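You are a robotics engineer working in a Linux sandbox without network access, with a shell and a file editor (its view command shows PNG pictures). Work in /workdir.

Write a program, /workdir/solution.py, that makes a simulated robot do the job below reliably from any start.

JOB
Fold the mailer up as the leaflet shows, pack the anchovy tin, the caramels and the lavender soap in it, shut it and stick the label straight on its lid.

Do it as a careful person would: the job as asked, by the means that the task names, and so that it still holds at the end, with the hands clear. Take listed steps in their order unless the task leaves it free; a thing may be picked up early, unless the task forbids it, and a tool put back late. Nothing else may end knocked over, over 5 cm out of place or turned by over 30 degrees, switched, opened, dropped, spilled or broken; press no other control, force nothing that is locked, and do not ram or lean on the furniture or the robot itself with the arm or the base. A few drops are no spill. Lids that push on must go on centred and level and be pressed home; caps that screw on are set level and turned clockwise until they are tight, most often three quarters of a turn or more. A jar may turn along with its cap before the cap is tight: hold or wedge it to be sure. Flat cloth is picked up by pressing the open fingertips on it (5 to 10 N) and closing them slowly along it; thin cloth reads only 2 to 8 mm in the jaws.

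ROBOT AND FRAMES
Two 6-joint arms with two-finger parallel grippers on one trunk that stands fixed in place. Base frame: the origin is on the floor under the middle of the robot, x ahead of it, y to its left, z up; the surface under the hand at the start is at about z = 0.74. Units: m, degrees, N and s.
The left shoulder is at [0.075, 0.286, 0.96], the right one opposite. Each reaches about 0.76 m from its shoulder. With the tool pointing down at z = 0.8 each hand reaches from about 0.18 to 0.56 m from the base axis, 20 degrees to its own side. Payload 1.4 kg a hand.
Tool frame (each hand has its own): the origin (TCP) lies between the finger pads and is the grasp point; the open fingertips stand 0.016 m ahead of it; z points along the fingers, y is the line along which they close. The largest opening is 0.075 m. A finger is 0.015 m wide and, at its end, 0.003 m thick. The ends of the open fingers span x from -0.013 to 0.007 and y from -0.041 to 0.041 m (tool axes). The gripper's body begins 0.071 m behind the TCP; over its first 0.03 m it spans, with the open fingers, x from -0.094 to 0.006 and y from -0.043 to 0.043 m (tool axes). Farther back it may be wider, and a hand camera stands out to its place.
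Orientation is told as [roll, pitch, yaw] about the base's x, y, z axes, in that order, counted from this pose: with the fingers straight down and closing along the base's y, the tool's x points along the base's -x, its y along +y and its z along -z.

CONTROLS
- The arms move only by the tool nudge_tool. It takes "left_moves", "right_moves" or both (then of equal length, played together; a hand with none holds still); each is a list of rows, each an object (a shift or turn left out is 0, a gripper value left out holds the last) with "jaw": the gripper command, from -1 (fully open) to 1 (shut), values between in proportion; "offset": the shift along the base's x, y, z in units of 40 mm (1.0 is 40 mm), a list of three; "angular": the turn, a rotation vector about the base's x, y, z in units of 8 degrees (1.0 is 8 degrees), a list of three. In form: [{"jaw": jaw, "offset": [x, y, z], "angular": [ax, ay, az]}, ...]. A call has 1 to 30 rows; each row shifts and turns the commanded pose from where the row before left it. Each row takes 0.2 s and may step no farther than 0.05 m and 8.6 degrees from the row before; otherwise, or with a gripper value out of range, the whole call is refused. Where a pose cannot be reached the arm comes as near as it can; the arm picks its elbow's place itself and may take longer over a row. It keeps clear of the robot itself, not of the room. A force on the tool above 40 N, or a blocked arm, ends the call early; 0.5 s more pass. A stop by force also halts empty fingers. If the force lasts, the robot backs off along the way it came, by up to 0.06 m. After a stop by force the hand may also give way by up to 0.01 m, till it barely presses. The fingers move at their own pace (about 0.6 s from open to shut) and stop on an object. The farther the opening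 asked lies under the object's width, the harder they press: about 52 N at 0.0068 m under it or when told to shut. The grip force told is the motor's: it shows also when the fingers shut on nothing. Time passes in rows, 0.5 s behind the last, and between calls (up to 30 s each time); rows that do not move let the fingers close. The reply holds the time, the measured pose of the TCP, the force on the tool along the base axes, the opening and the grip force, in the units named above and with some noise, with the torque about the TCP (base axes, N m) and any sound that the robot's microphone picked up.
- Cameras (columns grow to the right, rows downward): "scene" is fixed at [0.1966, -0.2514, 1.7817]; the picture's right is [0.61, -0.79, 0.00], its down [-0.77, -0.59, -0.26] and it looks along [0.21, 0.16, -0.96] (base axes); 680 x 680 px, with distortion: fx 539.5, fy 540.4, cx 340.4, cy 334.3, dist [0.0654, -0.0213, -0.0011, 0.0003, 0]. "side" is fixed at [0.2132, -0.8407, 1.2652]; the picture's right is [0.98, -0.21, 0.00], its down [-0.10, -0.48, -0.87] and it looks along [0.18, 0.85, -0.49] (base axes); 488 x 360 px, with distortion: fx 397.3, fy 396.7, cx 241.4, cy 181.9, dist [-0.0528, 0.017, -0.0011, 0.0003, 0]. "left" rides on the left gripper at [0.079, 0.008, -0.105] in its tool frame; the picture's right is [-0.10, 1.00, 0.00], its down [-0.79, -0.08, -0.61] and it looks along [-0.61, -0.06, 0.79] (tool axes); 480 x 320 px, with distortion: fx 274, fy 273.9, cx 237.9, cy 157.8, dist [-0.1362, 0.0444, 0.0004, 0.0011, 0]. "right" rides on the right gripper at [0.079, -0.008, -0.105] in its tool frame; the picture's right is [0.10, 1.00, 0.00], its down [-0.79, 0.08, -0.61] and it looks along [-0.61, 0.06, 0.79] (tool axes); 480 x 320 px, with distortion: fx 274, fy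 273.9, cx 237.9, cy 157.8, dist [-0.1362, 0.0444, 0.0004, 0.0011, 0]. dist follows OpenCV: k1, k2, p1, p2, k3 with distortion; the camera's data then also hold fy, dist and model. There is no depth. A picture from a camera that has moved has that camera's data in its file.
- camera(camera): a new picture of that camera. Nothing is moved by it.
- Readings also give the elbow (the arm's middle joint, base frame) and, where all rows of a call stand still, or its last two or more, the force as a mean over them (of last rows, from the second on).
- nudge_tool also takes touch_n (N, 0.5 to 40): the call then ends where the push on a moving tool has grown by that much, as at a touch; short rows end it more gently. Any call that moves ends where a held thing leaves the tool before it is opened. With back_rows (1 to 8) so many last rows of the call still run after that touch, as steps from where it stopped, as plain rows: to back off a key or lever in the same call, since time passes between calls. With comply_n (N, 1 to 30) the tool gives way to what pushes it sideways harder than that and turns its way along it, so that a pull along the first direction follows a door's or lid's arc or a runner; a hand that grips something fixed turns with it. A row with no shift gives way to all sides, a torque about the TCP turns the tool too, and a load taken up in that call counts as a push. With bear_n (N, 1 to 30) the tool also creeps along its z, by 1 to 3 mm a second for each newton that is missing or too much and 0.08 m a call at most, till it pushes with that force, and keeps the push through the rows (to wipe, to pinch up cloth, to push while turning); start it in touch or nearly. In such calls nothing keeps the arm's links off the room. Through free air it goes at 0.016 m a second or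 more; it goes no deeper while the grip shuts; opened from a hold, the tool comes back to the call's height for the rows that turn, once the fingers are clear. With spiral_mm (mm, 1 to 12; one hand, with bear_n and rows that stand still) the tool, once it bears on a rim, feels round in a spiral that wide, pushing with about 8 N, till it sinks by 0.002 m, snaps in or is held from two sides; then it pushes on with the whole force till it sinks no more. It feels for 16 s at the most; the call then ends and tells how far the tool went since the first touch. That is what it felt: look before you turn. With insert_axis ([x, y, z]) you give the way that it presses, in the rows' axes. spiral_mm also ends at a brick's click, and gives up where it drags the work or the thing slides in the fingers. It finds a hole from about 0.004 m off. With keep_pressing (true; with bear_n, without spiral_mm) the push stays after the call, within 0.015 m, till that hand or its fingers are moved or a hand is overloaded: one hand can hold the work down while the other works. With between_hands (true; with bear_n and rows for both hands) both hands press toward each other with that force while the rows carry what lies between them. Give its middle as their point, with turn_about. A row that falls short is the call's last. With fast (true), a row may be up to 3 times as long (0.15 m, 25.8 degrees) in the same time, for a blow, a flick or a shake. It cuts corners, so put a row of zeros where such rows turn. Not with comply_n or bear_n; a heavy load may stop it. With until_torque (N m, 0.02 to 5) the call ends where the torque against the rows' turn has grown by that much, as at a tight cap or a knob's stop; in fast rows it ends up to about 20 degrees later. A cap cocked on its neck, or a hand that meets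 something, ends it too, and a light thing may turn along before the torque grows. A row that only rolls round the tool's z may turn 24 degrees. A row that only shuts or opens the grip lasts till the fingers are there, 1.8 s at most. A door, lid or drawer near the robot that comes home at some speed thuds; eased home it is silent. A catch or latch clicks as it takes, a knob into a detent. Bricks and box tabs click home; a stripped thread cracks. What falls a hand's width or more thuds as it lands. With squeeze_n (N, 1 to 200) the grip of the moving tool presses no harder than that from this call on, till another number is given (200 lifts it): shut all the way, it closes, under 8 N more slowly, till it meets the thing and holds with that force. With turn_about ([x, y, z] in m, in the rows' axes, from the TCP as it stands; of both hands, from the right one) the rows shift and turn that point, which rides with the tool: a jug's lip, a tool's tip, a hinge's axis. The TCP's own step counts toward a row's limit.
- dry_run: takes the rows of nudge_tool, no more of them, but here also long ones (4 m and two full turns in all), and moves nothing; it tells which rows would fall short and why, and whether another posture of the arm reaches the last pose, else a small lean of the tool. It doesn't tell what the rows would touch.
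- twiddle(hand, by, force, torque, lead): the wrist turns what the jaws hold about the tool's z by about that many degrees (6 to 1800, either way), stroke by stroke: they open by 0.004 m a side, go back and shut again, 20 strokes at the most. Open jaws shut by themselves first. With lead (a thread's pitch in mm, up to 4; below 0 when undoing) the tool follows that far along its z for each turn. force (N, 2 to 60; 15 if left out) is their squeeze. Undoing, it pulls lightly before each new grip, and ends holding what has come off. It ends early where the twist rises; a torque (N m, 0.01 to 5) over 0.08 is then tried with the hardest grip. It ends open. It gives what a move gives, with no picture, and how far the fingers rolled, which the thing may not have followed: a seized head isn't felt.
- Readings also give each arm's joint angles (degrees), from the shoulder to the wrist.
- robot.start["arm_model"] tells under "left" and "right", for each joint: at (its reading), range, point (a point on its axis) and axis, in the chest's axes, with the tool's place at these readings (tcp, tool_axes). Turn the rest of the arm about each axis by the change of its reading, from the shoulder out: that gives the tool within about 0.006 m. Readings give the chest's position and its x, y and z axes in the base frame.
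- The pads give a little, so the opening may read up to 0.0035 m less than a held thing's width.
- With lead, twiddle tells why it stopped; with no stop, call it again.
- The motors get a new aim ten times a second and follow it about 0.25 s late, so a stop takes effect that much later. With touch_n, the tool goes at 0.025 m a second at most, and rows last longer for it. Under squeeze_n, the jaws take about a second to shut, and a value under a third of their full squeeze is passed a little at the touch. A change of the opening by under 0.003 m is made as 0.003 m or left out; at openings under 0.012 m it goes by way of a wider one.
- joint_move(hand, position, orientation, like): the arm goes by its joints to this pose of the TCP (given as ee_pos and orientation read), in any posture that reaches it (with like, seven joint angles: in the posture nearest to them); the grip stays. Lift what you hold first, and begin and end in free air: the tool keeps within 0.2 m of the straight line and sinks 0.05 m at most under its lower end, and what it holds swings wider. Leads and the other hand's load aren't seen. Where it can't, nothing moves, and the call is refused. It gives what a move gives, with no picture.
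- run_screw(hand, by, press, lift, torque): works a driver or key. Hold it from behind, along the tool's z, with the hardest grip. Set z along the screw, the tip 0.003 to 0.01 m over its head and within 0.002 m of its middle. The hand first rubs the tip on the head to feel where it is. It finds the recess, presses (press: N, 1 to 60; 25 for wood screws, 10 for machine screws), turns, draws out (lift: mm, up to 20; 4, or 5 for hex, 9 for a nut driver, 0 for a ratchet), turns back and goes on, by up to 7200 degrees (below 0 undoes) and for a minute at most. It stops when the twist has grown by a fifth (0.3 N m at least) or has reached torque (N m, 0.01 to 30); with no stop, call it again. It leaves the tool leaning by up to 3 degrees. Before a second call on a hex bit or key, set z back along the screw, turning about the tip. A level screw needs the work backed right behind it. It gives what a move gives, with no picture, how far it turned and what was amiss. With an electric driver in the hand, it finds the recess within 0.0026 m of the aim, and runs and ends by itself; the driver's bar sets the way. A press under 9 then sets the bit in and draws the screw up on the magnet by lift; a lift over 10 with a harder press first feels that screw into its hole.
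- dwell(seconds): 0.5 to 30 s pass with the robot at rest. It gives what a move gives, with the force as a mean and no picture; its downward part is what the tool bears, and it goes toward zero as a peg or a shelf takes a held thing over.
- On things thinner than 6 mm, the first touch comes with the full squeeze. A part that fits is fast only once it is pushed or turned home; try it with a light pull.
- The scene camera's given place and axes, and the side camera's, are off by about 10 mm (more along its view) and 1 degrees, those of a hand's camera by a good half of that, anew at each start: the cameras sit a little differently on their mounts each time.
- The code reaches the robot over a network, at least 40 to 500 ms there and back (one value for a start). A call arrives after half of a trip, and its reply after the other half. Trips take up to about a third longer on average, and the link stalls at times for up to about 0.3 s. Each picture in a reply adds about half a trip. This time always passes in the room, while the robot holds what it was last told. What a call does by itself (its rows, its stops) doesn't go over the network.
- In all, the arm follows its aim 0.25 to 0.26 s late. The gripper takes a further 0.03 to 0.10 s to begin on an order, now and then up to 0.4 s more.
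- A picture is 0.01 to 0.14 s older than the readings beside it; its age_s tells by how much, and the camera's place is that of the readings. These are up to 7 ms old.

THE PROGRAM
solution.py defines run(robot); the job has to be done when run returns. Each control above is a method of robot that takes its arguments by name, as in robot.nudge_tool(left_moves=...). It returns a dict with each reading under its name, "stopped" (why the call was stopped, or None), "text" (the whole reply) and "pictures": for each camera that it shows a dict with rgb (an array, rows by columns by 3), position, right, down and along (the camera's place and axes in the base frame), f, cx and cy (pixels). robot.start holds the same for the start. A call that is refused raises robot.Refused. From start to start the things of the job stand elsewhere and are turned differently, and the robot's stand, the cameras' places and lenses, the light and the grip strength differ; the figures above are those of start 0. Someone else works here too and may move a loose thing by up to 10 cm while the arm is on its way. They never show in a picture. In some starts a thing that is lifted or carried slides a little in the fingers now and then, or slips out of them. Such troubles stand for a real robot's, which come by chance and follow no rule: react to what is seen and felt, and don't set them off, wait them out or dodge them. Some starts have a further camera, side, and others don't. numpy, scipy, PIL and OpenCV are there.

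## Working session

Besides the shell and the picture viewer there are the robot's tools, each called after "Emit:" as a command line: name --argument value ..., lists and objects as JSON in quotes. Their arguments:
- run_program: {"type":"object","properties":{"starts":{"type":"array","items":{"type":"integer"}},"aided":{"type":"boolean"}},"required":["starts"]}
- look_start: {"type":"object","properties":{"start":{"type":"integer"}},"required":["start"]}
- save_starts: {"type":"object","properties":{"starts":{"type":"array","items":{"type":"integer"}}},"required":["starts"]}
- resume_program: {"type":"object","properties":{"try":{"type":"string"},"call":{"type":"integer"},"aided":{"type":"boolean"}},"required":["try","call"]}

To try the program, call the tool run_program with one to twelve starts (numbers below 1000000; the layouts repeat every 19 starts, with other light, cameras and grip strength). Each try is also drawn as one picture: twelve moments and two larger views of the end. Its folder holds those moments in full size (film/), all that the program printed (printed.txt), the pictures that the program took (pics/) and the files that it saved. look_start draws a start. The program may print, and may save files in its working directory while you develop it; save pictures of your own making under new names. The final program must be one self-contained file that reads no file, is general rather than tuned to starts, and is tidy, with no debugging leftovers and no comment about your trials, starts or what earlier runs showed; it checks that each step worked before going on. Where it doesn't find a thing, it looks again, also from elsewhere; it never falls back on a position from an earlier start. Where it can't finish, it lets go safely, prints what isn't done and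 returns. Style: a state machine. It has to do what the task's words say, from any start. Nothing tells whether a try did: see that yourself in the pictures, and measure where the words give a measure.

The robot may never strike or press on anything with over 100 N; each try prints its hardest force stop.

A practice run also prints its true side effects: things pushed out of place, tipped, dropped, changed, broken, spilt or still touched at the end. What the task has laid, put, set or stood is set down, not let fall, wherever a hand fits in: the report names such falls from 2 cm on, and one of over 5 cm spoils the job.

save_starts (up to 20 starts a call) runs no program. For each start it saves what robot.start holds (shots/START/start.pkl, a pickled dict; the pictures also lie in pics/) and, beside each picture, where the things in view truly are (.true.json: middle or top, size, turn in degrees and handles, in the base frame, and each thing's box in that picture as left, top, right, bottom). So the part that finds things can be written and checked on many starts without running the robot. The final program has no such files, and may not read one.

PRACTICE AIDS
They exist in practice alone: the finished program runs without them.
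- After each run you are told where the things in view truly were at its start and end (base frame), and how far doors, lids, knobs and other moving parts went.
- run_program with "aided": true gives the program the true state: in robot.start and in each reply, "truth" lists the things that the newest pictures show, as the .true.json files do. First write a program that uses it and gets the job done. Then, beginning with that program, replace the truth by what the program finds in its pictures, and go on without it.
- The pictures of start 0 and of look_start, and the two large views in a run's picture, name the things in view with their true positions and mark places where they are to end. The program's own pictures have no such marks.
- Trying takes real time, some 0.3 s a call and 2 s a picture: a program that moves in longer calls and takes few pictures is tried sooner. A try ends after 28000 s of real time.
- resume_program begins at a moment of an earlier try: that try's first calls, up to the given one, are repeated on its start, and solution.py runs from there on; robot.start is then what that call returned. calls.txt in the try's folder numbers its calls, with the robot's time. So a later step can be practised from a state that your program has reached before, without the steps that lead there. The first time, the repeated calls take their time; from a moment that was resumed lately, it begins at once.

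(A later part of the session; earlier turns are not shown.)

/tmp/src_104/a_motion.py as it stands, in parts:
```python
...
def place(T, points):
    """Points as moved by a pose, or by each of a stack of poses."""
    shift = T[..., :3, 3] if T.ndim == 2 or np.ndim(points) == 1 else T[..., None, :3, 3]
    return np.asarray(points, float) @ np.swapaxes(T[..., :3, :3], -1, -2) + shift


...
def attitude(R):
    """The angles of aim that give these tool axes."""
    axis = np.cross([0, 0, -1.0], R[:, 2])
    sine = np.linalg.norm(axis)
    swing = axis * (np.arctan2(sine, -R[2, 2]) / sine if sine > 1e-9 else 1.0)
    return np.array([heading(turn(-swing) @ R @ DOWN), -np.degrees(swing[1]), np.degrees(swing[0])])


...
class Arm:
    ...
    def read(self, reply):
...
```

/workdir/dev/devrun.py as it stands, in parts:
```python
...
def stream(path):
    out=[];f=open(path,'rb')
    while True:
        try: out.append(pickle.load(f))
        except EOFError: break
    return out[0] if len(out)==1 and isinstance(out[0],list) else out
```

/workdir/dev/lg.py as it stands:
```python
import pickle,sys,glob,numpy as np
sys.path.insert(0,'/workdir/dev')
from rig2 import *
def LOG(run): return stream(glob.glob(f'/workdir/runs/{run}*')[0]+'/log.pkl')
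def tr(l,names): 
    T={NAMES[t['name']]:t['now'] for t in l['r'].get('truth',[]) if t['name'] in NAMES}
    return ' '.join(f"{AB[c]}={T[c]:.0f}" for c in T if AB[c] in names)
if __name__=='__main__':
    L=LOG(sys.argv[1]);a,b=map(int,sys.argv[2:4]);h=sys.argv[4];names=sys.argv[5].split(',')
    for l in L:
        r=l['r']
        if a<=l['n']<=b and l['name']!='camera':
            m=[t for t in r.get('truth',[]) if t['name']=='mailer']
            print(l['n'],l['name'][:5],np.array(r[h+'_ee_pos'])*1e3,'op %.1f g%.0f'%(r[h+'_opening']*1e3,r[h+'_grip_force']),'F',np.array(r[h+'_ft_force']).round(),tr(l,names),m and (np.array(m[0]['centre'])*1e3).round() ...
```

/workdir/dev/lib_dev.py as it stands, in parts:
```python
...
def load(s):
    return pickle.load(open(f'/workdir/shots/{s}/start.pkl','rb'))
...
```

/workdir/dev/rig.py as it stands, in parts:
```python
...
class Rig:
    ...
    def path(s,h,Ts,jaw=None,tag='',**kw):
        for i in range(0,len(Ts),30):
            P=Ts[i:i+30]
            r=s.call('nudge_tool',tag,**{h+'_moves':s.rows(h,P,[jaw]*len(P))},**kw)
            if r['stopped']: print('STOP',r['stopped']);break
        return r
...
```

```bash
cd /workdir; cat src/d_base.py
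```

```text
# ---------------------------------------------------------------- looking and getting about

AHEAD, LEFT = np.array([1.0, 0.0, 0.0]), np.array([0.0, 1.0, 0.0])
SPINE = np.array([0.007, 0.0, 0.016])  # the end of the fingers' straight edge
AREAS = {"mailer": (0.18, 0.62, -0.3, 0.38), "feeder": (0.25, 0.8, -0.65, 0.2), "leaflet": (0.5, 0.95, -0.4, 0.5),
         **{name: (0.15, 0.8, -0.62, 0.68) for name in GOODS}}
YAWS = {"mailer": np.arange(0, 360, 6), "feeder": np.arange(-70, 71, 10), "leaflet": np.arange(-32, 33, 4),
        **{name: np.arange(0, 180, 15) for name in GOODS}}


class Moved(Trouble):
    """A thing is no longer where the hand set out for."""


def jaws_at(opening):
    return 1 - 2 * opening / 0.075


def sided(hand, yaw, ahead, leftward):
    """Tool axes as given for work on the left side, mirrored for the right."""
    return aim(SIDE[hand] * yaw, ahead, SIDE[hand] * leftward)


def agreement(marks, name):
    """How many marks of a thing or a panel the pictures should show, and the share of them that they do."""
    agreed = [ok for *owners, ok in marks if name in owners]
    return len(agreed), sum(agreed) / max(len(agreed), 1)


class Worker:
    """Looks at the things and moves the hands among them. Poses called local are in the mailer's frame."""

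    def __init__(self, hands):
        self.hands, self.sight = hands, Sight(hands)
        self.angles, self.square = dict.fromkeys(CREASES, 0.0), set()
        self.loads, self.edges, self.views, self.marks = {}, [], [], []

    @property
    def box(self):
        return self.sight.pose("mailer")

    def expect(self, condition, otherwise):
        if not condition:
            raise Trouble(otherwise)

    def trace(self, text, hand=None, tip=TIP):
        pass

    # ------------------------------------------------------------ looking

    def take_views(self, cameras=None):
        """New pictures; a hand that presses on something is bent, and takes none."""
        self.views = [self.sight.view(c) for c in cameras or self.sight.cameras if c not in HANDS or length(self.hands[c].push) < 5]

    def tell_creases(self):
        self.sight.state[STATE["creases"]] = np.radians([self.angles[c] for c in CREASES])

    def fit(self, things, slack):
        """Fit to the newest pictures; slack holds the creases that are in more doubt than usual."""
        self.tell_creases()
        return self.sight.fit(self.views, things, [0.5 if c in self.square else slack.get(c, 2.0 if self.angles[c] else 0.7) for c in CREASES])

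    def search(self, thing, near=False):
        """Search the newest pictures for a thing: near its last place, or all over."""
        area, yaws, height = AREAS.get(thing), YAWS.get(thing), TABLE
        if near:
            x, y, height = self.sight.pose(thing)[:3, 3]
            area = (x - 0.14, x + 0.14, y - 0.14, y + 0.14)
            yaws = heading(self.sight.pose(thing)) + np.arange(-60, 61, 6) if thing in ("mailer", "label") else yaws
        self.tell_creases()
        pose, match = self.sight.find(self.views, thing, area, yaws, height, self.edges)
        self.trace(f"search {thing} {match:.2f}")
        return pose if match > (0.2 if thing == "leaflet" else 0.5 if thing in GOODS else 0.45) else None

    def locate(self, thing, stirred=0.0, slack={}, anywhere=False):
        """Measure a thing in the newest pictures, where it may have shifted by so much.

        Gives the share of its edges that agree, or 0 if it wasn't seen. A good whose edges glint is taken as it was found.
        """
        sight, tries = self.sight, []
        for searching in (False, True):
            kept, known = (sight.state.copy(), sight.doubt.copy(), dict(sight.heights)), thing in sight.heights
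            pose = self.search(thing, known and not anywhere) if searching else sight.pose(thing) if known else None
            if pose is not None:
                shift = 0.012 if searching else stirred
                sight.suppose(thing, pose, shift, shift * (300 if thing == "mailer" else 700))
                state, doubt, marks = self.fit([thing], slack)
                count, share = agreement(marks, thing)
                self.trace(f"locate {thing} {count} {share:.2f}")
                if count >= 8:
                    tries.append((share - 0.1 * searching, pose, state, doubt, marks))
                if searching and thing in GOODS:
                    tries.append((0.46, pose, sight.state.copy(), sight.doubt.copy(), []))
            sight.state, sight.doubt, sight.heights = kept
            if tries and tries[-1][0] > 0.72:
                break
        share, pose, state, doubt, self.marks = max(tries, key=lambda t: t[0], default=(0,) * 5)
        if share < 0.45:
            return 0.0
        sight.heights[thing] = pose[2, 3]
        sight.accept(state, doubt)
        if thing == "mailer":
            for crease, angle in zip(CREASES, np.degrees(state[STATE["creases"]])):
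                if crease not in self.square and (self.angles[crease] or crease in slack):
                    self.angles[crease] = angle
        return share

    def look(self, stirred=0.003, slack={}, cameras=None):
        """Look at the mailer. Tells whether it was seen."""
        self.take_views(cameras)
        return self.locate("mailer", stirred, slack)

    def measure(self, creases, low, high):
        """Find in the newest pictures how far some creases, which bend alike, are folded."""
        self.tell_creases()
        step, expected = 4.0 / len(creases), self.angles[creases[0]]
        angles = np.arange(low, high + 1.0, step) + 1e-3
        moving = "floor" if creases[0] == self.sight.root else creases[0]
        best = angles[(self.sight.scan(self.views, creases, angles, step, moving) - 0.04 * abs(angles - expected)).argmax()]
        new, old = self.sight.scan(self.views, creases, [best, expected], step, "floor")
        self.trace(f"scan {creases[0]} {expected:.0f} {best:.0f} {new - old:.0f}")
        if new - old > 0.05 * abs(best - expected):
            self.angles.update(dict.fromkeys(creases, best))

    def check(self, ranges, stirred=0.003):
        """Look at the mailer after work on some creases; ranges tells for each group how far it may be folded now."""
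        self.take_views()
        return self.assess(ranges, stirred)

    def assess(self, ranges, stirred):
        """Measure the creases that were worked on, and any other whose panel isn't where it should be."""
        ranges = {group: span for group, span in ranges.items() if group[0] not in self.square}
        worked, before = [crease for group in ranges for crease in group], dict(self.angles)
        seen = self.locate("mailer", stirred, dict.fromkeys(worked, 6.0))
        for group, span in ranges.items():
            self.measure(group, *span)
        seen = self.locate("mailer", 0.001 if seen else stirred, dict.fromkeys(worked, 2.5))
        if not seen:
            self.angles.update(before)
        counts = {c: agreement(self.marks, c) for c in CREASES if seen and c not in worked and c not in self.square
                  and not ("ear" in c and self.angles[c.split()[0] + " outer"] > 35)}
        strays = [crease for crease, (count, share) in counts.items() if count >= 10 and share < 0.45]
        for crease in strays:
            self.measure((crease,), -20 * ("ear" in crease), 116)
        return self.locate("mailer", 0.001, dict.fromkeys(strays, 2.5)) if strays else seen

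    def reassess(self, ranges):
        """Look at the mailer after a mishap: till its sides are up, it may lie on its floor or on its back."""
        sight, outcomes = self.sight, []
        self.take_views()
        for root in ("floor", "back") if 3 < max(self.angles["back"], 90 * (("back",) in ranges)) else ("floor",):
            kept = sight.state.copy(), sight.doubt.copy(), dict(self.angles)
            sight.root = root
            outcomes.append((self.assess(ranges, 0.008) + 0.03 * (root == "floor"), root, sight.state, sight.doubt, self.angles))
            sight.state, sight.doubt, self.angles = kept
            if outcomes[0][0] > 0.85:
                break
        share, sight.root, state, doubt, self.angles = max(outcomes, key=lambda outcome: outcome[0])
        sight.accept(state, doubt)
        return share > 0.4

    # ------------------------------------------------------------ getting about

    def solid(self, thing):
        """A slab that covers a thing other than the mailer."""
        pose = self.sight.pose(thing)
        if thing == "feeder":
            return Slab(pose, np.vstack([FEEDER, LABEL]), FEEDER_TOP + 0.002)
        if thing == "leaflet":
            return Slab(pose @ LEAFLET @ frame(-0.05 * UP), rectangle(0.3, 0.425) + [0.148, 0], 0.05)
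        return Slab(pose, rectangle(*GOODS[thing]["size"][:2]), GOODS[thing]["size"][2])

    def solids(self, *but):
        return [self.solid(thing) for thing in self.sight.heights if thing not in ("mailer", "label") + but]

    def panels(self):
        """The local pose of each panel."""
        poses = folded(self.angles)
        return {name: inverse(poses[self.sight.root]) @ poses[name] for name in PANELS}

    def outline(self):
        """Local points along the edges of the panels."""
        panels = self.panels()
        return np.vstack([place(panels[p.name], np.vstack([p.corners, p.marks[1::3, :3]])) for p in PARTS if p.thing == "mailer"])

    def router(self, hand, jaw=None, but=()):
        opening = self.hands[hand].opening if jaw is None else 0.075 * (1 - jaw) / 2
        raised = [Slab(self.box @ T, PANELS[name][3], CARD) for name, T in self.panels().items() if abs(T[2, 2] - 1) + abs(T[2, 3]) > 0.003]
        return Router(self.hands, hand, raised + self.solids(*but), opening, self.loads.get(hand))

    def rise(self, hand, height):
        """Lift a hand to a height: straight up, or where its arm is stretched, toward the shoulder."""
        arm = self.hands[hand]
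        lift, inward = TABLE + height - place(arm.goal, TIP)[2], unit((arm.points[0] - arm.goal[:3, 3]) * [1, 1, 0])
        if lift > 0.002:
            ends = [shifted(arm.goal, lift * (UP + share * inward)) for share in (0, 0.3, 0.7)]
            self.hands.go(hand, max(ends, key=lambda T: min(arm.slack(arm.posture(T)), 0.0)))

    def travel(self, hand, pose, height, jaw=None):
        """To a pose, by way of a height over the table."""
        self.rise(hand, min(height, 0.1))
        self.hands.anchor(hand)
        router, fall = self.router(hand, jaw), max(0.0, TABLE + height - place(pose, TIP)[2])
        ways = [way * fall * share for share in (1, 0.5) for way in (UP, UP / 2 + pose[:3, 2] / min(2 * pose[2, 2], -1), pose[:3, 2] / min(pose[2, 2], -0.5))]
        above = max((shifted(pose, way) for way in ways), key=lambda T: min(0.012, router.room(line(pose, T, 0.02)).min()))
        self.trace(f"room {hand[0]} {router.room(line(pose, above, 0.02) + [pose]).min() * 1e3:.0f}")
        self.hands.go(hand, *router.route(above), pose, jaw=jaw, rest=1, free=True)

    def reach(self, hand, local, height, jaw=None):
        self.travel(hand, self.box @ local, height, jaw)

    def approach(self, hand, local, height, jaw=None):
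        """Travel to a local pose, and make sure there that the mailer has stayed."""
        aimed = self.box @ local
        self.reach(hand, local, height, jaw)
        seen = self.look(cameras=["scene", *HANDS]) or self.look(0.01)
        if not seen or length((self.box @ local - aimed)[:3, 3]) > 0.012:
            raise Moved("the mailer has moved")
        if length(gap(self.box @ local, self.hands[hand].goal)[:3]) > 0.0015:
            self.go(hand, local, step=0.004, rest=1, free=True)

    def park(self, hand):
        """Wait beside the mailer, with the camera on it."""
        x, y = self.box[:2, 3]
        pose = tip_at([max(x - 0.07, 0.29), y + SIDE[hand] * 0.25, TABLE + 0.16], sided(hand, -25, 8, -14))
        if length(gap(pose, self.hands[hand].goal)) > 0.04:
            self.travel(hand, pose, 0.12)

    def go(self, hand, *poses, push=None, **options):
        """Straight lines through local poses, with a local push."""
        self.hands.go(hand, *[self.box @ T for T in poses], push=None if push is None else self.box[:3, :3] @ push, **options)

    def follow(self, paths, jaws=None, pushes={}, **options):
        """Paths of local poses, with local pushes."""
        self.hands.follow({h: [self.box @ T for T in path] for h, path in paths.items()}, jaws,
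                          pushes={h: np.asarray(p) @ self.box[:3, :3].T for h, p in pushes.items()}, **options)

    def press(self, hand, push, rows=3):
        self.hands.press(hand, self.box[:3, :3] @ push, rows)

    def take_along(self, hands, shifts):
        """Move a thing on which these hands press over the table, by a stack of ever greater shifts."""
        arms = {h: self.hands[h] for h in hands}
        paths = {h: shifts @ tip_at(place(arm.pose, arm.contact), arm.goal[:3, :3], arm.contact) for h, arm in arms.items()}
        drags = {h: 2 * unit(np.gradient(place(paths[h], arm.contact), axis=0) + 1e-9) for h, arm in arms.items()}
        self.hands.follow(paths, pushes={h: drags[h] - 4 * UP for h in arms}, rest=2)
        summed = np.zeros((len(arms), 3))
        for _ in range(4):
            lags = np.array([place(arm.goal, arm.contact) - place(arm.pose, arm.contact) for arm in arms.values()]) * [1, 1, 0]
            self.trace(f"lags {lags[:, :2].ravel() * 1e3}")
            if length(lags).max() < 0.003:
                break
            for arm, lag, more in zip(arms.values(), lags, 150 * summed):
                arm.push = 2 * lag / max(length(lag), 0.004) + more - (4 + 0.6 * length(more)) * UP
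            summed += np.clip(lags, -0.008, 0.008)
            self.hands.send({h: [arm.correct()] * 3 for h, arm in arms.items()})

    def lift_off(self, hands):
        arms = {h: self.hands[h] for h in hands}
        self.hands.follow({h: [arm.goal] * 2 for h, arm in arms.items()}, pushes=dict.fromkeys(arms, -3 * UP))
        self.hands.follow({h: line(arm.goal, shifted(arm.goal, 0.025 * UP), 0.008) for h, arm in arms.items()})
        for arm in arms.values():
            arm.contact = TIP

    # ------------------------------------------------------------ the survey

    def stand_aside(self, hand, x=0.28, y=0.5):
        pose = tip_at([x, SIDE[hand] * y, TABLE + 0.23], sided(hand, 0, 0, 0))
        self.hands.anchor(hand)
        jaw = None if hand in self.loads else OPEN
        self.hands.go(hand, *self.router(hand, jaw).route(pose), jaw=jaw, rest=1, free=True)

    def calibrate(self, hand):
        """Look at the blank from many sides, which tells the errors of the arm and of its camera."""
        views, mount = [], self.sight.view(hand).mount
        for swing in ((0, 0, 0), (-40, 22, 5), (-95, 8, -12), (-55, -6, -38), (0, 25, -20), (35, 8, -48), (85, 0, -35), (50, -10, -15)):
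            R, router = sided(hand, *swing), self.router(hand, OPEN)
            ray = R @ unit([-0.42, 0, 1])
            target = place(self.box, [0.05, 0, 0])
            poses = [tip_at(target + shift - far * ray, R, mount[:3, 3]) for far in (0.3, 0.35)
                     for shift in np.array([(x, SIDE[hand] * y, 0) for y in (0, 0.06, 0.12) for x in (0, -0.05, 0.05, -0.1)])]
            poses = [T for T, room in zip(poses, router.room(poses)) if room > 0.025 and place(T, TIP)[2] > TABLE + 0.115]
            if poses:
                self.hands.go(hand, *router.route(poses[0]), rest=1, free=True)
                self.look(cameras=[hand], stirred=0.0001)
                views += self.views
        self.expect(len(views) > 3, f"the {hand} hand can't look at the blank")
        self.sight.find_fingertips(hand, views)

    def seek(self, things):
        """Find things, from one place after another till all are found."""
        for x, y in ((0.28, 0.5), (0.26, 0.34), (0.24, 0.57), (0.37, 0.24)):
            for hand in sorted(HANDS, key=lambda h: -SIDE[h] * self.hands[h].tip[1]):
                self.stand_aside(hand, x, y)
            self.take_views()
            self.edges = max(self.edges, self.sight.table_edges(self.views[0]), key=len)
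            if "leaflet" in things and self.search("leaflet") is not None:
                self.sight.suppose("leaflet", self.search("leaflet"))
            things = [t for t in things if not (t in self.sight.heights if t == "leaflet" else self.locate(t, 0.004, anywhere=True))]
            if not things:
                return
        self.expect(things == ["leaflet"], f"not found: {', '.join(things)}")

    def survey(self):
        self.hands.limber()
        self.seek(["mailer"])
        for hand in HANDS:
            self.calibrate(hand)
            self.stand_aside(hand)
        self.seek(["mailer", "feeder", "leaflet", *GOODS])
```

```bash
cd /workdir/dev; cat sd3.py; python sd3.py 103 104 2>&1 | cut -c1-220
```

```text
import sys,glob,re
from lg import *
for d in sorted(sum([glob.glob(f'/workdir/runs/{r}_start*') for r in sys.argv[1:]],[])):
    T=open(d+'/trace.txt').read().split('\n')
    if not any('rolled' in t for t in T): continue
    L={l['n']:l for l in stream(d+'/log.pkl')}
    def ang(n,h):
        o={}
        for k in range(n,max(n-8,0),-1):
            for t in L[k]['r'].get('truth',[]):
                if t['name'] in NAMES: o.setdefault(NAMES[t['name']],t['now'])
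        return '/'.join('%.0f'%o.get(h+' '+c,np.nan) for c in('outer','top','inner'))
    s='';box=''
    for t in T:
        m=re.match(r'\s*\[(\d+)\] (.*)',t)
        if not m: continue
        n,x=int(m[1]),m[2]
        if x.startswith('SEE mailer') and 'UNSEEN' not in x: box=' '.join(x.split()[2:5])
        if x.startswith('== roll'):
            h='left' if 'left side' in x else 'right';k=0;s=d.split('/')[-1].replace('_start','_').ljust(8)+h[0]+' '+box.ljust(15)+ang(n,h).ljust(9)
        if x.startswith('rolled'):
            k+=1;v=re.findall(r'\[([^\]]*)\]',x);miss=[float(u) for u in v[2].split()]
            if k<=4: s+=' (%d,%d)'%(round(miss[1]*SIDE[h]),round(miss[2]))
            if k in(3,5): s+=' '+ang(n,h)
            if k==5: print(s)
103_19  r 384 34 y-0.3   40/1/25   (1,-2) (2,-2) (2,2) 90/6/32 (0,2) 88/81/48
103_19  l 384 37 y0.1    43/10/8   (2,0) (4,-1) (1,2) 90/16/11 (0,3) 90/99/19
103_23  r 384 131 y6.6   43/5/17   (3,-2) (3,-2) (2,-1) 90/10/22 (3,0) 89/98/31
103_23  l 384 131 y6.1   37/5/24   (2,0) (3,0) (4,2) 90/10/31 (3,3) 90/77/46
103_24  r 377 3 y-0.2    39/1/25   (4,-1) (4,0) (1,2) 90/9/35 (0,3) 90/81/46
103_24  l 379 5 y-0.5    43/3/21   (3,0) (3,0) (3,1) 90/9/30 (2,2) 87/86/42
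103_33  r 385 -10 y-0.5  38/4/25   (1,0) (2,-1) (3,-1) 90/6/28 (2,1) 90/71/51
103_33  l 390 -9 y0.3    38/4/25   (2,0) (3,-2) (2,-1) 90/7/30 (2,1) 86/82/48
103_38  r 373 23 y0.2    38/3/26   (1,-1) (2,0) (3,-1) 90/6/30 (2,1) 90/73/51
103_38  l 372 25 y0.5    42/1/24   (2,-3) (2,-3) (3,0) 90/5/30 (0,0) 86/81/47
103_39  r 374 199 y-4.4  41/11/12  (4,-5) (6,-6) (3,-5) 90/15/16 (5,-2) 88/95/30
103_39  l 373 179 y8.6   37/7/24   (2,-3) (4,-4) (4,-2) 90/9/26 (4,-2) 90/68/47
103_42  r 361 123 y-0.4  39/5/21   (3,-4) (4,-4) (2,0) 90/9/26 (2,0) 88/90/40
103_42  l 362 123 y-0.7  37/9/19   (2,-2) (3,-2) (4,1) 90/12/22 (2,1) 90/81/36
103_45  r 339 167 y4.2   46/9/10   (3,0) (4,-1) (3,0) 90/16/15 (1,1) 90/98/22
103_45  l 354 89 y-0.2   36/4/25   (2,-3) (2,-3) (2,-1) 90/7/30 (3,2) 85/79/48
103_48  r 380 -49 y0.8   37/5/24   (2,0) (2,0) (1,2) 90/8/28 (1,2) 90/80/45
103_48  l 387 -49 y0.7   42/4/20   (3,-1) (4,-3) (2,-2) 90/8/24 (1,-1) 90/84/38
103_56  r 364 141 y-0.4  41/3/22   (2,-4) (3,-5) (2,-1) 90/6/26 (1,0) 90/77/44
103_56  l 362 141 y-0.1  39/4/22   (2,-1) (3,-2) (4,0) 90/8/28 (1,0) 90/70/41
103_64  r 349 173 y6.8   36/1/32   (3,-3) (4,-4) (5,-6) 89/4/38 (6,-2) 86/12/122
103_64  r 349 171 y6.5   52/39/79  (-1,2) (0,-1) (7,-11) 83/38/78 (4,-11) 90/38/78
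103_64  r 349 170 y6.0   52/38/78  (1,0) (2,-2) (7,-12) 83/38/78 (4,-11) 91/38/78
103_64  r 350 169 y5.8   52/38/78  (1,0) (2,-2) (6,-11) 81/38/77 (5,-11) 90/38/77
103_64  r 350 170 y6.1   52/38/78  (-2,5) (2,-2) (6,-11) 82/38/78 (4,-11) 90/38/78
103_76  r 391 83 y-1.0   43/3/20   (2,-3) (3,-3) (3,-2) 90/8/26 (2,-1) 89/85/39
103_76  l 389 82 y-1.2   38/5/25   (2,0) (2,-1) (2,2) 90/9/30 (0,2) 89/77/45
104_191 r 374 240 y31.2  43/3/18   (2,5) (4,6) (-4,5) 90/8/19 (-11,2) 92/12/19
104_191 r 375 240 y30.9  50/4/18   (2,7) (4,4) (-2,2) 90/8/21 (-9,-1) 91/77/33
104_191 r 375 245 y32.5  52/54/61  (-2,12) (1,11) (-2,9) 63/53/62 (1,2) 86/58/79
104_191 r 366 254 y29.2  52/54/61  (-2,9) (0,-1) (0,-2) 71/53/61 (0,-1) 84/52/73
104_191 r 359 270 y27.4  52/53/61  (-2,7) (1,-1) (0,-1) 71/52/60 (0,-1) 84/58/67
104_194 r 350 149 y11.6  45/1/11   (2,0) (4,-3) (-1,-2) 90/9/17 (-1,-1) 90/92/21
104_194 l 376 64 y-0.3   44/4/10   (2,0) (3,-2) (-2,1) 90/13/16 (-2,3) 90/99/18
104_197 r 336 200 y10.9  38/4/27   (3,-1) (5,-2) (4,-4) 90/7/32 (1,0) 87/82/49
104_197 l 364 101 y4.7   44/1/12   (2,0) (3,-2) (-2,1) 90/12/20 (1,3) 90/98/21
104_203 r 385 -53 y0.5   44/8/10   (2,0) (4,-1) (-1,2) 90/16/15 (-2,3) 90/69/23
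104_203 r 385 -52 y-0.1  51/38/10  (3,0) (4,-1) (2,-2) 84/44/10 (4,2) 89/75/18
104_203 r 383 -51 y-0.2  51/42/10  (3,0) (4,-2) (4,-3) 83/46/10 (3,3) 86/92/22
104_203 l 385 -49 y0.5   39/4/23   (3,-2) (5,-4) (2,-2) 90/9/30 (1,1) 90/82/41
104_207 r 388 -3 y-0.9   39/1/27   (2,1) (2,0) (-1,-1) 90/8/35 (3,0) 85/76/51
104_207 l 391 -2 y-0.3   42/4/21   (2,-1) (3,-1) (1,0) 90/11/27 (3,2) 87/89/36
```

```bash
cd /workdir; awk -F'[][]' '$2>=1130 && $2<=1330' runs/104_start197/trace.txt | grep -v "locate\|SEE mailer\|scan" | cut -c1-200 | head -120
```

```text
  [1130] lags [-7.  -9.9]
  [1131] lags [3.7 2.6]
  [1132] lags [-1.2 -3.5]
  [1133] dragged r [ 123.8 -539.9    7.7] miss [ 3.1  8.1 11.3] felt [-0.   0.2 -0.9]
  [1141] search lavender soap 0.18
  [1141] SEE lavender soap UNSEEN 525 -425 y86.8 err -89 -298 1.8 0.3s
  [1149] search lavender soap 1.02
  [1149] SEE lavender soap  606 -128 y85.7 err -8 -1 0.7 0.7s
  [1149] drag 6 of 6 room 10
  [1150] room r 18
  [1153] SEE lavender soap  606 -128 y85.4 err -8 -1 0.4 0.0s
  [1157] lags [9.1 9.8]
  [1158] lags [ -3.5 -11. ]
  [1159] lags [4.4 1.3]
  [1160] lags [-8.1 -5.2]
  [1161] dragged r [ 123.  -560.5    6.2] miss [ 4.3  3.5 12.2] felt [-0.4  0.1 -1.2]
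  [1169] search lavender soap 0.18
  [1169] SEE lavender soap UNSEEN 525 -450 y85.7 err -89 -323 0.7 0.2s
  [1177] search lavender soap 1.07
  [1177] SEE lavender soap  606 -128 y85.4 err -8 -1 0.4 0.7s
  [1178] room r -138
  [1183] room l 73
  [1185] room r 87
  [1190] SEE feeder  419 -219 y20.5 err -9 3 0.5 0.1s
  [1190] SEE lavender soap  606 -128 y85.0 err -8 -1 0.0 0.0s
  [1190] rooms [22.]
  [1190] == pack the lavender soap ('lavender soap',)
  [1194] SEE lavender soap  606 -128 y84.8 err -8 -1 -0.2 0.0s
  [1194] drag 6 of 6 room 9
  [1195] room r 9
  [1198] SEE lavender soap  606 -128 y84.5 err -8 -1 -0.5 0.1s
  [1202] lags [15.6 10.3]
  [1203] lags [ -2.9 -11. ]
  [1204] lags [1.2 4.4]
  [1205] lags [ -3.5 -15.1]
  [1206] dragged r [ 134.1 -469.     8.8] miss [ 2.2  8.4 11.6] felt [ 0.1  0.2 -0.7]
  [1214] search lavender soap 0.18
  [1214] SEE lavender soap UNSEEN 525 -350 y84.8 err -89 -221 0.8 0.3s
  [1222] search lavender soap 1.11
  [1222] SEE lavender soap  606 -130 y84.7 err -8 -1 0.7 0.9s
  [1222] drag 6 of 6 room 10
  [1223] room r 10
  [1226] SEE lavender soap  606 -130 y84.3 err -8 -1 0.3 0.0s
  [1230] lags [7.5 8.7]
  [1231] lags [ -0.8 -13.7]
  [1232] lags [ 4.  -0.2]
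  [1233] lags [-7.3 -2.8]
  [1234] dragged r [ 120.5 -559.     5.7] miss [ 7.4 -0.3 14.1] felt [ 0.  -0.2 -1.8]
  [1242] search lavender soap 0.18
  [1242] SEE lavender soap UNSEEN 525 -450 y84.7 err -89 -321 0.7 0.2s
  [1250] search lavender soap 1.05
  [1250] SEE lavender soap  606 -130 y84.5 err -8 -1 0.5 0.8s
  [1250] drag 6 of 6 room 10
  [1251] room r 10
  [1254] SEE lavender soap  606 -130 y84.3 err -8 -1 0.3 0.0s
  [1258] lags [ 6.7 12. ]
  [1259] lags [ -0.8 -15.8]
  [1260] lags [4.2 2.6]
  [1261] lags [ -6.5 -11.3]
  [1262] dragged r [ 128.  -569.     8.2] miss [ 0.9  8.6 12.2] felt [ 0.1  0.2 -1.1]
  [1270] search lavender soap 0.18
  [1270] SEE lavender soap UNSEEN 525 -450 y84.5 err -89 -321 0.5 0.3s
  [1278] search lavender soap 1.07
  [1278] SEE lavender soap  606 -130 y84.8 err -8 -1 0.8 0.9s
  [1279] room r -131
  [1284] room l 73
  [1286] room r 87
  [1291] SEE feeder  417 -221 y16.9 err -10 2 -0.1 0.0s
  [1291] search lavender soap 0.75
  [1291] SEE lavender soap  606 -130 y83.5 err -8 -1 -0.5 0.6s
  [1291] rooms [22.]
  [1291] == pack the lavender soap ('lavender soap',)
  [1295] SEE lavender soap  605 -130 y83.3 err -9 -1 -0.7 0.0s
  [1295] drag 6 of 6 room 9
  [1296] room r 14
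  [1299] SEE lavender soap  606 -130 y84.0 err -8 -1 0.0 0.0s
  [1303] lags [-6.7  4.9]
  [1304] lags [-3.2  0.2]
  [1305] lags [-0.4 -0.4]
  [1305] dragged r [ 120.2 -588.1   21. ] miss [-0.4 -0.4 -1.6] felt [-2.4  1.1 -6. ]
  [1313] SEE lavender soap  526 -475 y83.2 err -11 1 -0.8 0.1s
  [1314] room r 16
  [1317] SEE lavender soap  527 -477 y83.5 err -10 -1 -0.5 0.1s
  [1322] gripped 0.0398 r [ 126.  -585.8    5.5] miss [-0.7  0.   0.5] felt [-0.1  0.  -0.2]
  [1324] room r 14
  [1330] room r 9
```

```bash
cd /workdir/dev; cat lg.py | head -60; python lg.py 104_start197 1150 1162 right RT 2>&1 | cut -c1-220;  python lg.py 104_start197 1296 1306 right RT 2>&1 | cut -c1-220; sed -n '1150,1163p' ../runs/104_start197/calls.txt | cut -c1-200
```

```text
import pickle,sys,glob,numpy as np
sys.path.insert(0,'/workdir/dev')
from rig2 import *
def LOG(run): return stream(glob.glob(f'/workdir/runs/{run}*')[0]+'/log.pkl')
def tr(l,names): 
    T={NAMES[t['name']]:t['now'] for t in l['r'].get('truth',[]) if t['name'] in NAMES}
    return ' '.join(f"{AB[c]}={T[c]:.0f}" for c in T if AB[c] in names)
if __name__=='__main__':
    L=LOG(sys.argv[1]);a,b=map(int,sys.argv[2:4]);h=sys.argv[4];names=sys.argv[5].split(',')
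    for l in L:
        r=l['r']
        if a<=l['n']<=b and l['name']!='camera':
            m=[t for t in r.get('truth',[]) if t['name']=='mailer']
            print(l['n'],l['name'][:5],np.array(r[h+'_ee_pos'])*1e3,'op %.1f g%.0f'%(r[h+'_opening']*1e3,r[h+'_grip_force']),'F',np.array(r[h+'_ft_force']).round(),tr(l,names),m and (np.array(m[0]['centre'])*1e3).round(),[x[:90] for x in r['text'].split('\n') if x.startswith(('heard','stopped')) or 'short' in x] or '')
1150 joint [ 288.9 -500.2  984.5] op 75.1 g0 F [ 5. -3.  2.]  [371. 103. 741.] 
1151 nudge [ 611.7 -134.8  791.9] op 75.1 g0 F [-0. -1.  3.] RT=93 [371. 103. 741.] 
1154 nudge [ 610.7 -134.6  774.9] op 0.0 g42 F [2. 0. 4.] RT=93 [371. 103. 741.] 
1155 nudge [ 614.  -131.9  769.3] op 0.0 g42 F [-1. -1.  8.] RT=93 [371. 103. 741.] 
1156 nudge [ 558.  -338.2  756.6] op 0.0 g42 F [-11.   2.   1.] RT=93 [371. 103. 741.] 
1157 nudge [ 528.2 -458.1  758. ] op 0.0 g41 F [-12.   4.   1.]  [371. 103. 741.] 
1158 nudge [ 541.6 -434.6  762.4] op 0.0 g42 F [-3.  1. -1.]  [371. 103. 741.] 
1159 nudge [ 532.9 -449.9  760.1] op 0.0 g41 F [ 8. -3. -1.]  [371. 103. 741.] 
1160 nudge [ 546.  -440.2  759.5] op 0.0 g42 F [-2. -0. -2.]  [371. 103. 741.] 
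1161 nudge [ 533.4 -452.4  760.2] op 0.0 g42 F [ 3. -0. -1.]  [371. 103. 741.] 
1162 nudge [ 531.2 -451.4  760.6] op 0.0 g41 F [ 0. -1. -3.]  [371. 103. 741.] 
1296 joint [ 304.  -149.8  913.8] op 75.1 g0 F [-4. -2. -1.] RT=93 [371. 103. 741.] 
1297 nudge [ 609.7 -133.5  792.9] op 75.1 g0 F [0. 1. 3.] RT=93 [371. 103. 741.] 
1300 nudge [ 610.5 -132.8  778.1] op 0.0 g42 F [-2. -0.  2.] RT=93 [371. 103. 741.] 
1301 nudge [ 607.4 -134.3  770.1] op 0.0 g41 F [-3. -1.  8.] RT=93 [371. 103. 741.] 
1302 nudge [ 564.7 -335.4  771. ] op 0.0 g42 F [7. 1. 2.]  [371. 103. 741.] 
1303 nudge [ 533.8 -485.8  772.2] op 0.0 g42 F [-2.  4.  5.] RT=93 [371. 103. 741.] 
1304 nudge [ 530.4 -481.5  772.6] op 0.0 g42 F [10. -4.  3.] RT=93 [371. 103. 741.] 
1305 nudge [ 527.5 -481.3  771.9] op 0.0 g41 F [ 9. -5.  3.] RT=93 [371. 103. 741.] 
1306 nudge [ 529.1 -481.8  772.7] op 0.0 g41 F [ 6. -4.  2.] RT=93 [371. 103. 741.] 
1150 2022.5 s joint_move
1151 2028.0 s nudge_tool
1152 2028.3 s camera
1153 2028.8 s camera
1154 2031.0 s nudge_tool
1155 2032.7 s nudge_tool
1156 2039.5 s nudge_tool
1157 2044.5 s nudge_tool
1158 2046.1 s nudge_tool
1159 2047.5 s nudge_tool
1160 2049.0 s nudge_tool
1161 2050.4 s nudge_tool
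1162 2051.6 s nudge_tool
1163 2053.2 s nudge_tool
```

```bash
cd /workdir/runs/104_start197; ls | head -30; ls pics | wc -l; ls pics | tail -60 | head -5; cd ../../dev; cat > /tmp/d197.py <<'EOF'
import sys; sys.path.insert(0,'/workdir/dev')
from lg import *
d='/workdir/runs/104_start197'
L={l['n']:l for l in stream(d+'/log.pkl')};ctx=sorted(int(f.split('_')[-1][:-4]) for f in glob.glob(d+'/ctx_*.pkl'))
print(ctx[-12:])
w,tr=pickle.load(open(d+f'/ctx_{max(c for c in ctx if c<=1200)}.pkl','rb'));a=w.hands['right']
for n in [1123,1126,1127,1128,1151,1154,1155,1156,1195,1199,1200,1201,1223,1227,1228,1229,1297,1300,1301,1302]:
    a.read(L[n]['r']);P=a.pose
    s=[t for t in L[n]['r'].get('truth',[]) if 'soap' in t['name']]
    print(n,L[n]['name'],(place(P,TIP)*1e3).round(1),attitude(P[:3,:3]).round(),np.degrees(a.q).round(),a.force, s and (s[0].get('centre'),s[0].get('yaw')))
print([t for t in L[1152]['r']['truth'] if 'soap' in t['name'] or 'feeder' in t['name']])
print({k:(v if k!='right_moves' else np.round([m['offset'] for m in v[:8]],2)*40) for k,v in L[1156]['a'].items()} if 'a' in L[1156] else L[1156].keys())
EOF
python /tmp/d197.py
```

```text
calls.txt
ctx_103.pkl
ctx_1038.pkl
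ctx_1091.pkl
ctx_1190.pkl
ctx_1291.pkl
ctx_1349.pkl
ctx_1377.pkl
ctx_1421.pkl
ctx_1465.pkl
ctx_1548.pkl
ctx_1579.pkl
ctx_1649.pkl
ctx_250.pkl
ctx_289.pkl
ctx_394.pkl
ctx_435.pkl
ctx_478.pkl
ctx_520.pkl
ctx_564.pkl
ctx_58.pkl
ctx_607.pkl
ctx_685.pkl
ctx_757.pkl
ctx_812.pkl
ctx_878.pkl
ctx_953.pkl
ctx_999.pkl
film
film.png
1022
909_scene.json
909_scene.png
910_side.json
910_side.png
911_left.json
[999, 1038, 1091, 1190, 1291, 1349, 1377, 1421, 1465, 1548, 1579, 1649]
1123 nudge_tool [ 607.5 -122.2  786.2] [69. 18. 45.] [  9.  62.  61.  28.  50. -49.] [ 0.4 -0.3  3.2] ([0.614, -0.124, 0.749], -94.0)
1126 nudge_tool [ 605.1 -122.7  769. ] [68. 18. 45.] [  9.  63.  63.  25.  50. -49.] [ 0.2 -0.8  1.4] ([0.614, -0.124, 0.749], -94.0)
1127 nudge_tool [ 606.1 -121.1  761.8] [69. 18. 46.] [  9.  64.  64.  23.  49. -49.] [-5.4 -0.9  7.7] ([0.614, -0.124, 0.749], -94.0)
1128 nudge_tool [ 545.2 -326.9  745.2] [67.  7. 20.] [ -6.  62.  61.  53.  70. -72.] [-2.1  2.3 -2. ] ([0.614, -0.127, 0.749], -95.0)
1151 nudge_tool [ 606.  -127.2  784.1] [68. 19. 45.] [  8.  61.  63.  27.  50. -49.] [-0.5 -1.1  2.7] ([0.614, -0.127, 0.749], -95.0)
1154 nudge_tool [ 605.  -127.1  767.1] [68. 18. 44.] [  8.  63.  63.  25.  50. -49.] [2.1 0.  4.2] ([0.614, -0.127, 0.749], -95.0)
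1155 nudge_tool [ 608.5 -124.2  761.7] [68. 19. 46.] [  8.  64.  63.  23.  49. -49.] [-0.7 -1.1  8. ] ([0.614, -0.127, 0.749], -95.0)
1156 nudge_tool [ 549.6 -335.2  744.7] [66.  8. 21.] [ -7.  63.  59.  54.  69. -72.] [-11.4   1.6   0.6] ([0.614, -0.127, 0.749], -95.0)
1195 joint_move [ 294.4 -147.9  897.5] [25.  7. 14.] [ 25.   4. 116.  49.  80.   1.] [-4.1 -3.4 -1.3] ([0.614, -0.127, 0.749], -95.0)
1199 nudge_tool [ 607.8 -128.7  768.7] [67. 19. 44.] [  8.  63.  63.  25.  50. -48.] [1.7 0.2 3.1] ([0.614, -0.127, 0.749], -95.0)
1200 nudge_tool [ 610.7 -128.4  761.8] [67. 20. 44.] [  8.  64.  63.  23.  50. -48.] [-1.7 -1.   7.6] ([0.614, -0.127, 0.749], -95.0)
1201 nudge_tool [ 530.4 -326.8  744.5] [66.  4. 13.] [ -3.  61.  63.  55.  77. -70.] [10.1 -0.4 -2.9] ([0.614, -0.129, 0.749], -96.0)
1223 joint_move [ 278.  -503.1  972.5] [-1.  0. -0.] [-36.  16.  84.  80.  91. -36.] [ 2.1 -0.5 -0.7] ([0.614, -0.129, 0.749], -96.0)
1227 nudge_tool [ 603.6 -128.8  765.5] [67. 18. 44.] [  8.  63.  64.  25.  50. -48.] [ 1.3 -0.4  2.7] ([0.614, -0.129, 0.749], -96.0)
1228 nudge_tool [ 608.7 -128.8  761.4] [67. 19. 44.] [  8.  64.  64.  23.  50. -48.] [-2.7 -1.5  8.4] ([0.614, -0.129, 0.749], -96.0)
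1229 nudge_tool [ 548.2 -344.6  745. ] [66.  7. 19.] [ -8.  63.  58.  55.  70. -73.] [-11.5   2.5   1. ] ([0.614, -0.129, 0.749], -96.0)
1297 nudge_tool [ 605.8 -133.2  781.8] [-53.  24.   7.] [12. 61. 59. 36. 88. 66.] [0.3 0.9 3. ] ([0.614, -0.129, 0.749], -96.0)
1300 nudge_tool [ 606.6 -132.6  767. ] [-53.  24.   7.] [12. 62. 60. 34. 88. 66.] [-1.5 -0.2  2.1] ([0.614, -0.129, 0.749], -96.0)
1301 nudge_tool [ 603.4 -134.2  758.9] [-53.  23.   7.] [12. 63. 60. 34. 88. 65.] [-2.7 -0.6  8.5] ([0.614, -0.129, 0.749], -96.0)
1302 nudge_tool [ 559.6 -334.   761.2] [-53.  25.   7.] [-11.  52.  82.  24.  78.  44.] [6.7 1.3 1.8] ([0.572, -0.329, 0.749], -96.0)
[{'name': 'lavender soap', 'centre': [0.614, -0.127, 0.749], 'size': [0.062, 0.04, 0.018], 'yaw': -95.0, 'tilt': 0, 'foot_top_z': [0.74, 0.758]}, {'name': 'label feeder', 'centre': [0.463, -0.209, 0.777], 'size': [0.12, 0.118, 0.075], 'yaw': -70.0, 'tilt': 0, 'foot_top_z': [0.74, 0.815]}]
dict_keys(['n', 'name', 'kw', 'r'])
```

```bash
cd /workdir/dev; cat > /tmp/st.py <<'EOF'
import sys; sys.path.insert(0,'/workdir/dev')
from lg import *
import re
from collections import Counter
C=Counter()
for d in sorted(glob.glob('/workdir/runs/10[34]_start*')):
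    for l in stream(d+'/log.pkl'):
        s=l['r'].get('stopped') if isinstance(l['r'],dict) else None
        if s:
            if l['name']!='nudge_tool': print(d[-12:],l['n'],l['name'],s[:250])
            C[l['name'],re.sub(r'[\d.]+','#',s)[:110]]+=1
for k,v in C.most_common(): print(v,k)
EOF
python /tmp/st.py; cat rig2.py
```

```text
104_start204 385 dwell stopped (right hand): the force on the tool passed its limit at 40 N (the readings are from after the stop); the commanded pose is now the measured one
15 ('nudge_tool', 'stopped in row # (right hand): the held thing left the tool; the commanded pose is now the measured one')
6 ('nudge_tool', 'stopped in row # (left hand): the force on the tool passed its limit at # N (the readings are from after the s')
4 ('nudge_tool', 'stopped in row # (right hand): the force on the tool passed its limit at # N (the readings are from after the ')
3 ('nudge_tool', 'stopped in row # (right hand): the arm was blocked (hand on something outside); the commanded pose is now the ')
2 ('nudge_tool', 'stopped in row # (right hand): the arm was blocked; the commanded pose is now the measured one')
1 ('nudge_tool', 'stopped in row # (left hand): the held thing left the tool; the commanded pose is now the measured one')
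1 ('dwell', 'stopped (right hand): the force on the tool passed its limit at # N (the readings are from after the stop); th')
"""Harness for the vision-driven program: tracing against truth, snapshots, look logs."""
from devrun import *
from sol import *
import time,copy,traceback
cv2.setNumThreads(1)
NAMES={'mailer front wall':'front','mailer back wall':'back','mailer lid':'lid','mailer tuck flap':'tuck'}
for h in HANDS:
    NAMES.update({f'mailer {h} front ear':f'{h} front ear',f'mailer {h} back ear':f'{h} back ear',f'mailer {h} lid wing':f'{h} wing',f'mailer {h} outer wall':f'{h} outer',f'mailer {h} wall top':f'{h} top',f'mailer {h} inner wall':f'{h} inner'})
AB={n:(''.join(w[0] for w in n.split()).upper()) for n in CREASES}
def true_pose(spy,n):
    t=spy.truth.get('label' if n=='feeder' else n)
    return t and on_table(*t['centre'][:2],t['yaw']+90*(n in('mailer','feeder','label')))
def _trace(self,text,hand=None,tip=TIP):
    spy=getattr(self.hands,'robot',None)
    if spy is None: return
    s=''
    if text=='caught':
        if not isinstance(sys.exc_info()[1],Trouble): traceback.print_exc(file=sys.stdout)
        return
    if hand:
        a=self.hands[hand];I=inverse(self.box)
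        s=f" {hand[0]} {place(I@a.pose,tip)*1e3} miss {(place(I@a.goal,tip)-place(I@a.pose,tip))*1e3} felt {I[:3,:3]@a.felt()}"
    print(f"  [{spy.n}] {text}{s}")
Worker.trace=_trace
_view=Sight.view
def view(self,camera,picture=None):
    v=_view(self,camera,picture);spy=self.hands.robot;v.n=getattr(spy,'n',0)
    if hasattr(spy,'fresh'): v.fresh=set(spy.fresh)
    return v
Sight.view=view
_locate=Worker.locate
def locate(self,thing,stirred=0.0,slack={},anywhere=False):
    spy=self.hands.robot
    if spy is None: return _locate(self,thing,stirred,slack,anywhere)
    rec=(thing,stirred,slack,self.sight.state.copy(),self.sight.doubt.astype(np.float32),dict(self.sight.heights),self.sight.root,dict(self.angles),[v.n for v in self.views])
    for v in self.views:
        if v.n not in spy.views:
            w=copy.copy(v);w.rgb=cv2.imencode('.png',np.clip(v.rgb*150,0,255).astype(np.uint8))[1];w.hidden=cv2.imencode('.png',v.hidden.astype(np.uint8))[1];w.shades={};spy.views[v.n]=1;pickle.dump(('view',v.n,w),spy.looks)
    t0=time.time();ok=_locate(self,thing,stirred,slack,anywhere);fresh=set().union(*[v.fresh for v in self.views]);pickle.dump(('look',spy.n,rec,spy.truth,fresh),spy.looks);spy.looks.flush()
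    s=f"  [{spy.n}] SEE {thing} {'' if ok else 'UNSEEN'}"
    if thing in self.sight.heights:
        P=self.sight.pose(thing);T=true_pose(spy,thing) if thing!='feeder' or not getattr(self,'peeled',0) else None;s+=' %.0f %.0f y%.1f'%(*P[:2,3]*1e3,heading(P))
        if T is not None: s+=' err %.0f %.0f %.1f'%(*(P-T)[:2,3]*1e3,wrap(heading(P)-heading(T),180 if thing in GOODS else 360))
    if thing=='mailer':
        tr={NAMES[n]:t['now'] for n,t in spy.truth.items() if n in NAMES and n in fresh};last=spy.__dict__.setdefault('lastA',{})
        for c,a in self.angles.items():
            if abs(a-last.get(c,0))>2 or (c in tr and abs(a-tr[c])>4): s+=f" {AB[c]}={a:.0f}"+(f"({tr[c]:.0f})" if c in tr else '');last[c]=a
    print(s,'%.1fs'%(time.time()-t0));return ok
Worker.locate=locate
def top():
    return getattr(S,'Job',Worker)
def begin(robot,run=None,n=0):
    spy=Spy(robot,n);spy.views={};spy.looks=open('looks.pkl','wb');pickle.dump(('start',robot.start),spy.looks);sys.stdout=open('trace.txt','w',buffering=1)
    if run is None: w=top()(Hands(spy))
    else:
        w,tr=restore(run,n);w.__class__=top();w.hands.robot=spy;spy.truth={**tr,**spy.truth};w.views=[]
        if 'rolled' in w.__dict__: w.square=set();w.locked=set();[w.lock(h) for h in w.__dict__.pop('rolled')]
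        for k,v in top()(w.hands).__dict__.items(): w.__dict__.setdefault(k,v)
        if isinstance(w.mishaps,int): w.mishaps=[]
        if isinstance(w.stowed,set): w.stowed={n:w.bed(n) for n in w.stowed}
    return w,spy
def keep(w):
    v=w.views;w.views=[];st=w.__dict__.pop('step',None);snap((w,w.hands.robot.truth),w.hands);w.views=v;w.step=st
def drive(w,state='choosing',until=None,most=99,mishaps=3,tries=3):
    """Run the state machine; stop before a step whose name holds `until`."""
    spy=w.hands.robot;n=0;n0=spy.n;t0=time.time()
    try:
        while state:
            if state=='choosing' and spy.n>n0: keep(w)
            if state=='recovering' and len(w.mishaps)>mishaps or state=='arranging' and w.attempts[w.step.name]>tries: break
            if state=='arranging':
                n+=1
                if n>most or until and until in w.step.name: break
            if hasattr(w,'advance'): state=w.advance(state)
            else: state=getattr(w,state)()
    except Exception: traceback.print_exc(file=sys.stdout)
    finally: print('END',state,spy.n,'%.0fs'%(time.time()-t0),time.strftime('%H:%M'),spy.angles(),'|',spy.box());finish(spy)
_init=Trouble.__init__
def _ti(s,*a): _init(s,*a);print('  !!',*a,[f.name for f in traceback.extract_stack()][-6:-1])
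Trouble.__init__=_ti
def finish(spy):
    import resource
    print('cpu %.0fs mem %dMB'%(time.process_time(),resource.getrusage(0).ru_maxrss/1024));sys.stdout.flush();sys.stdout=sys.__stdout__
```

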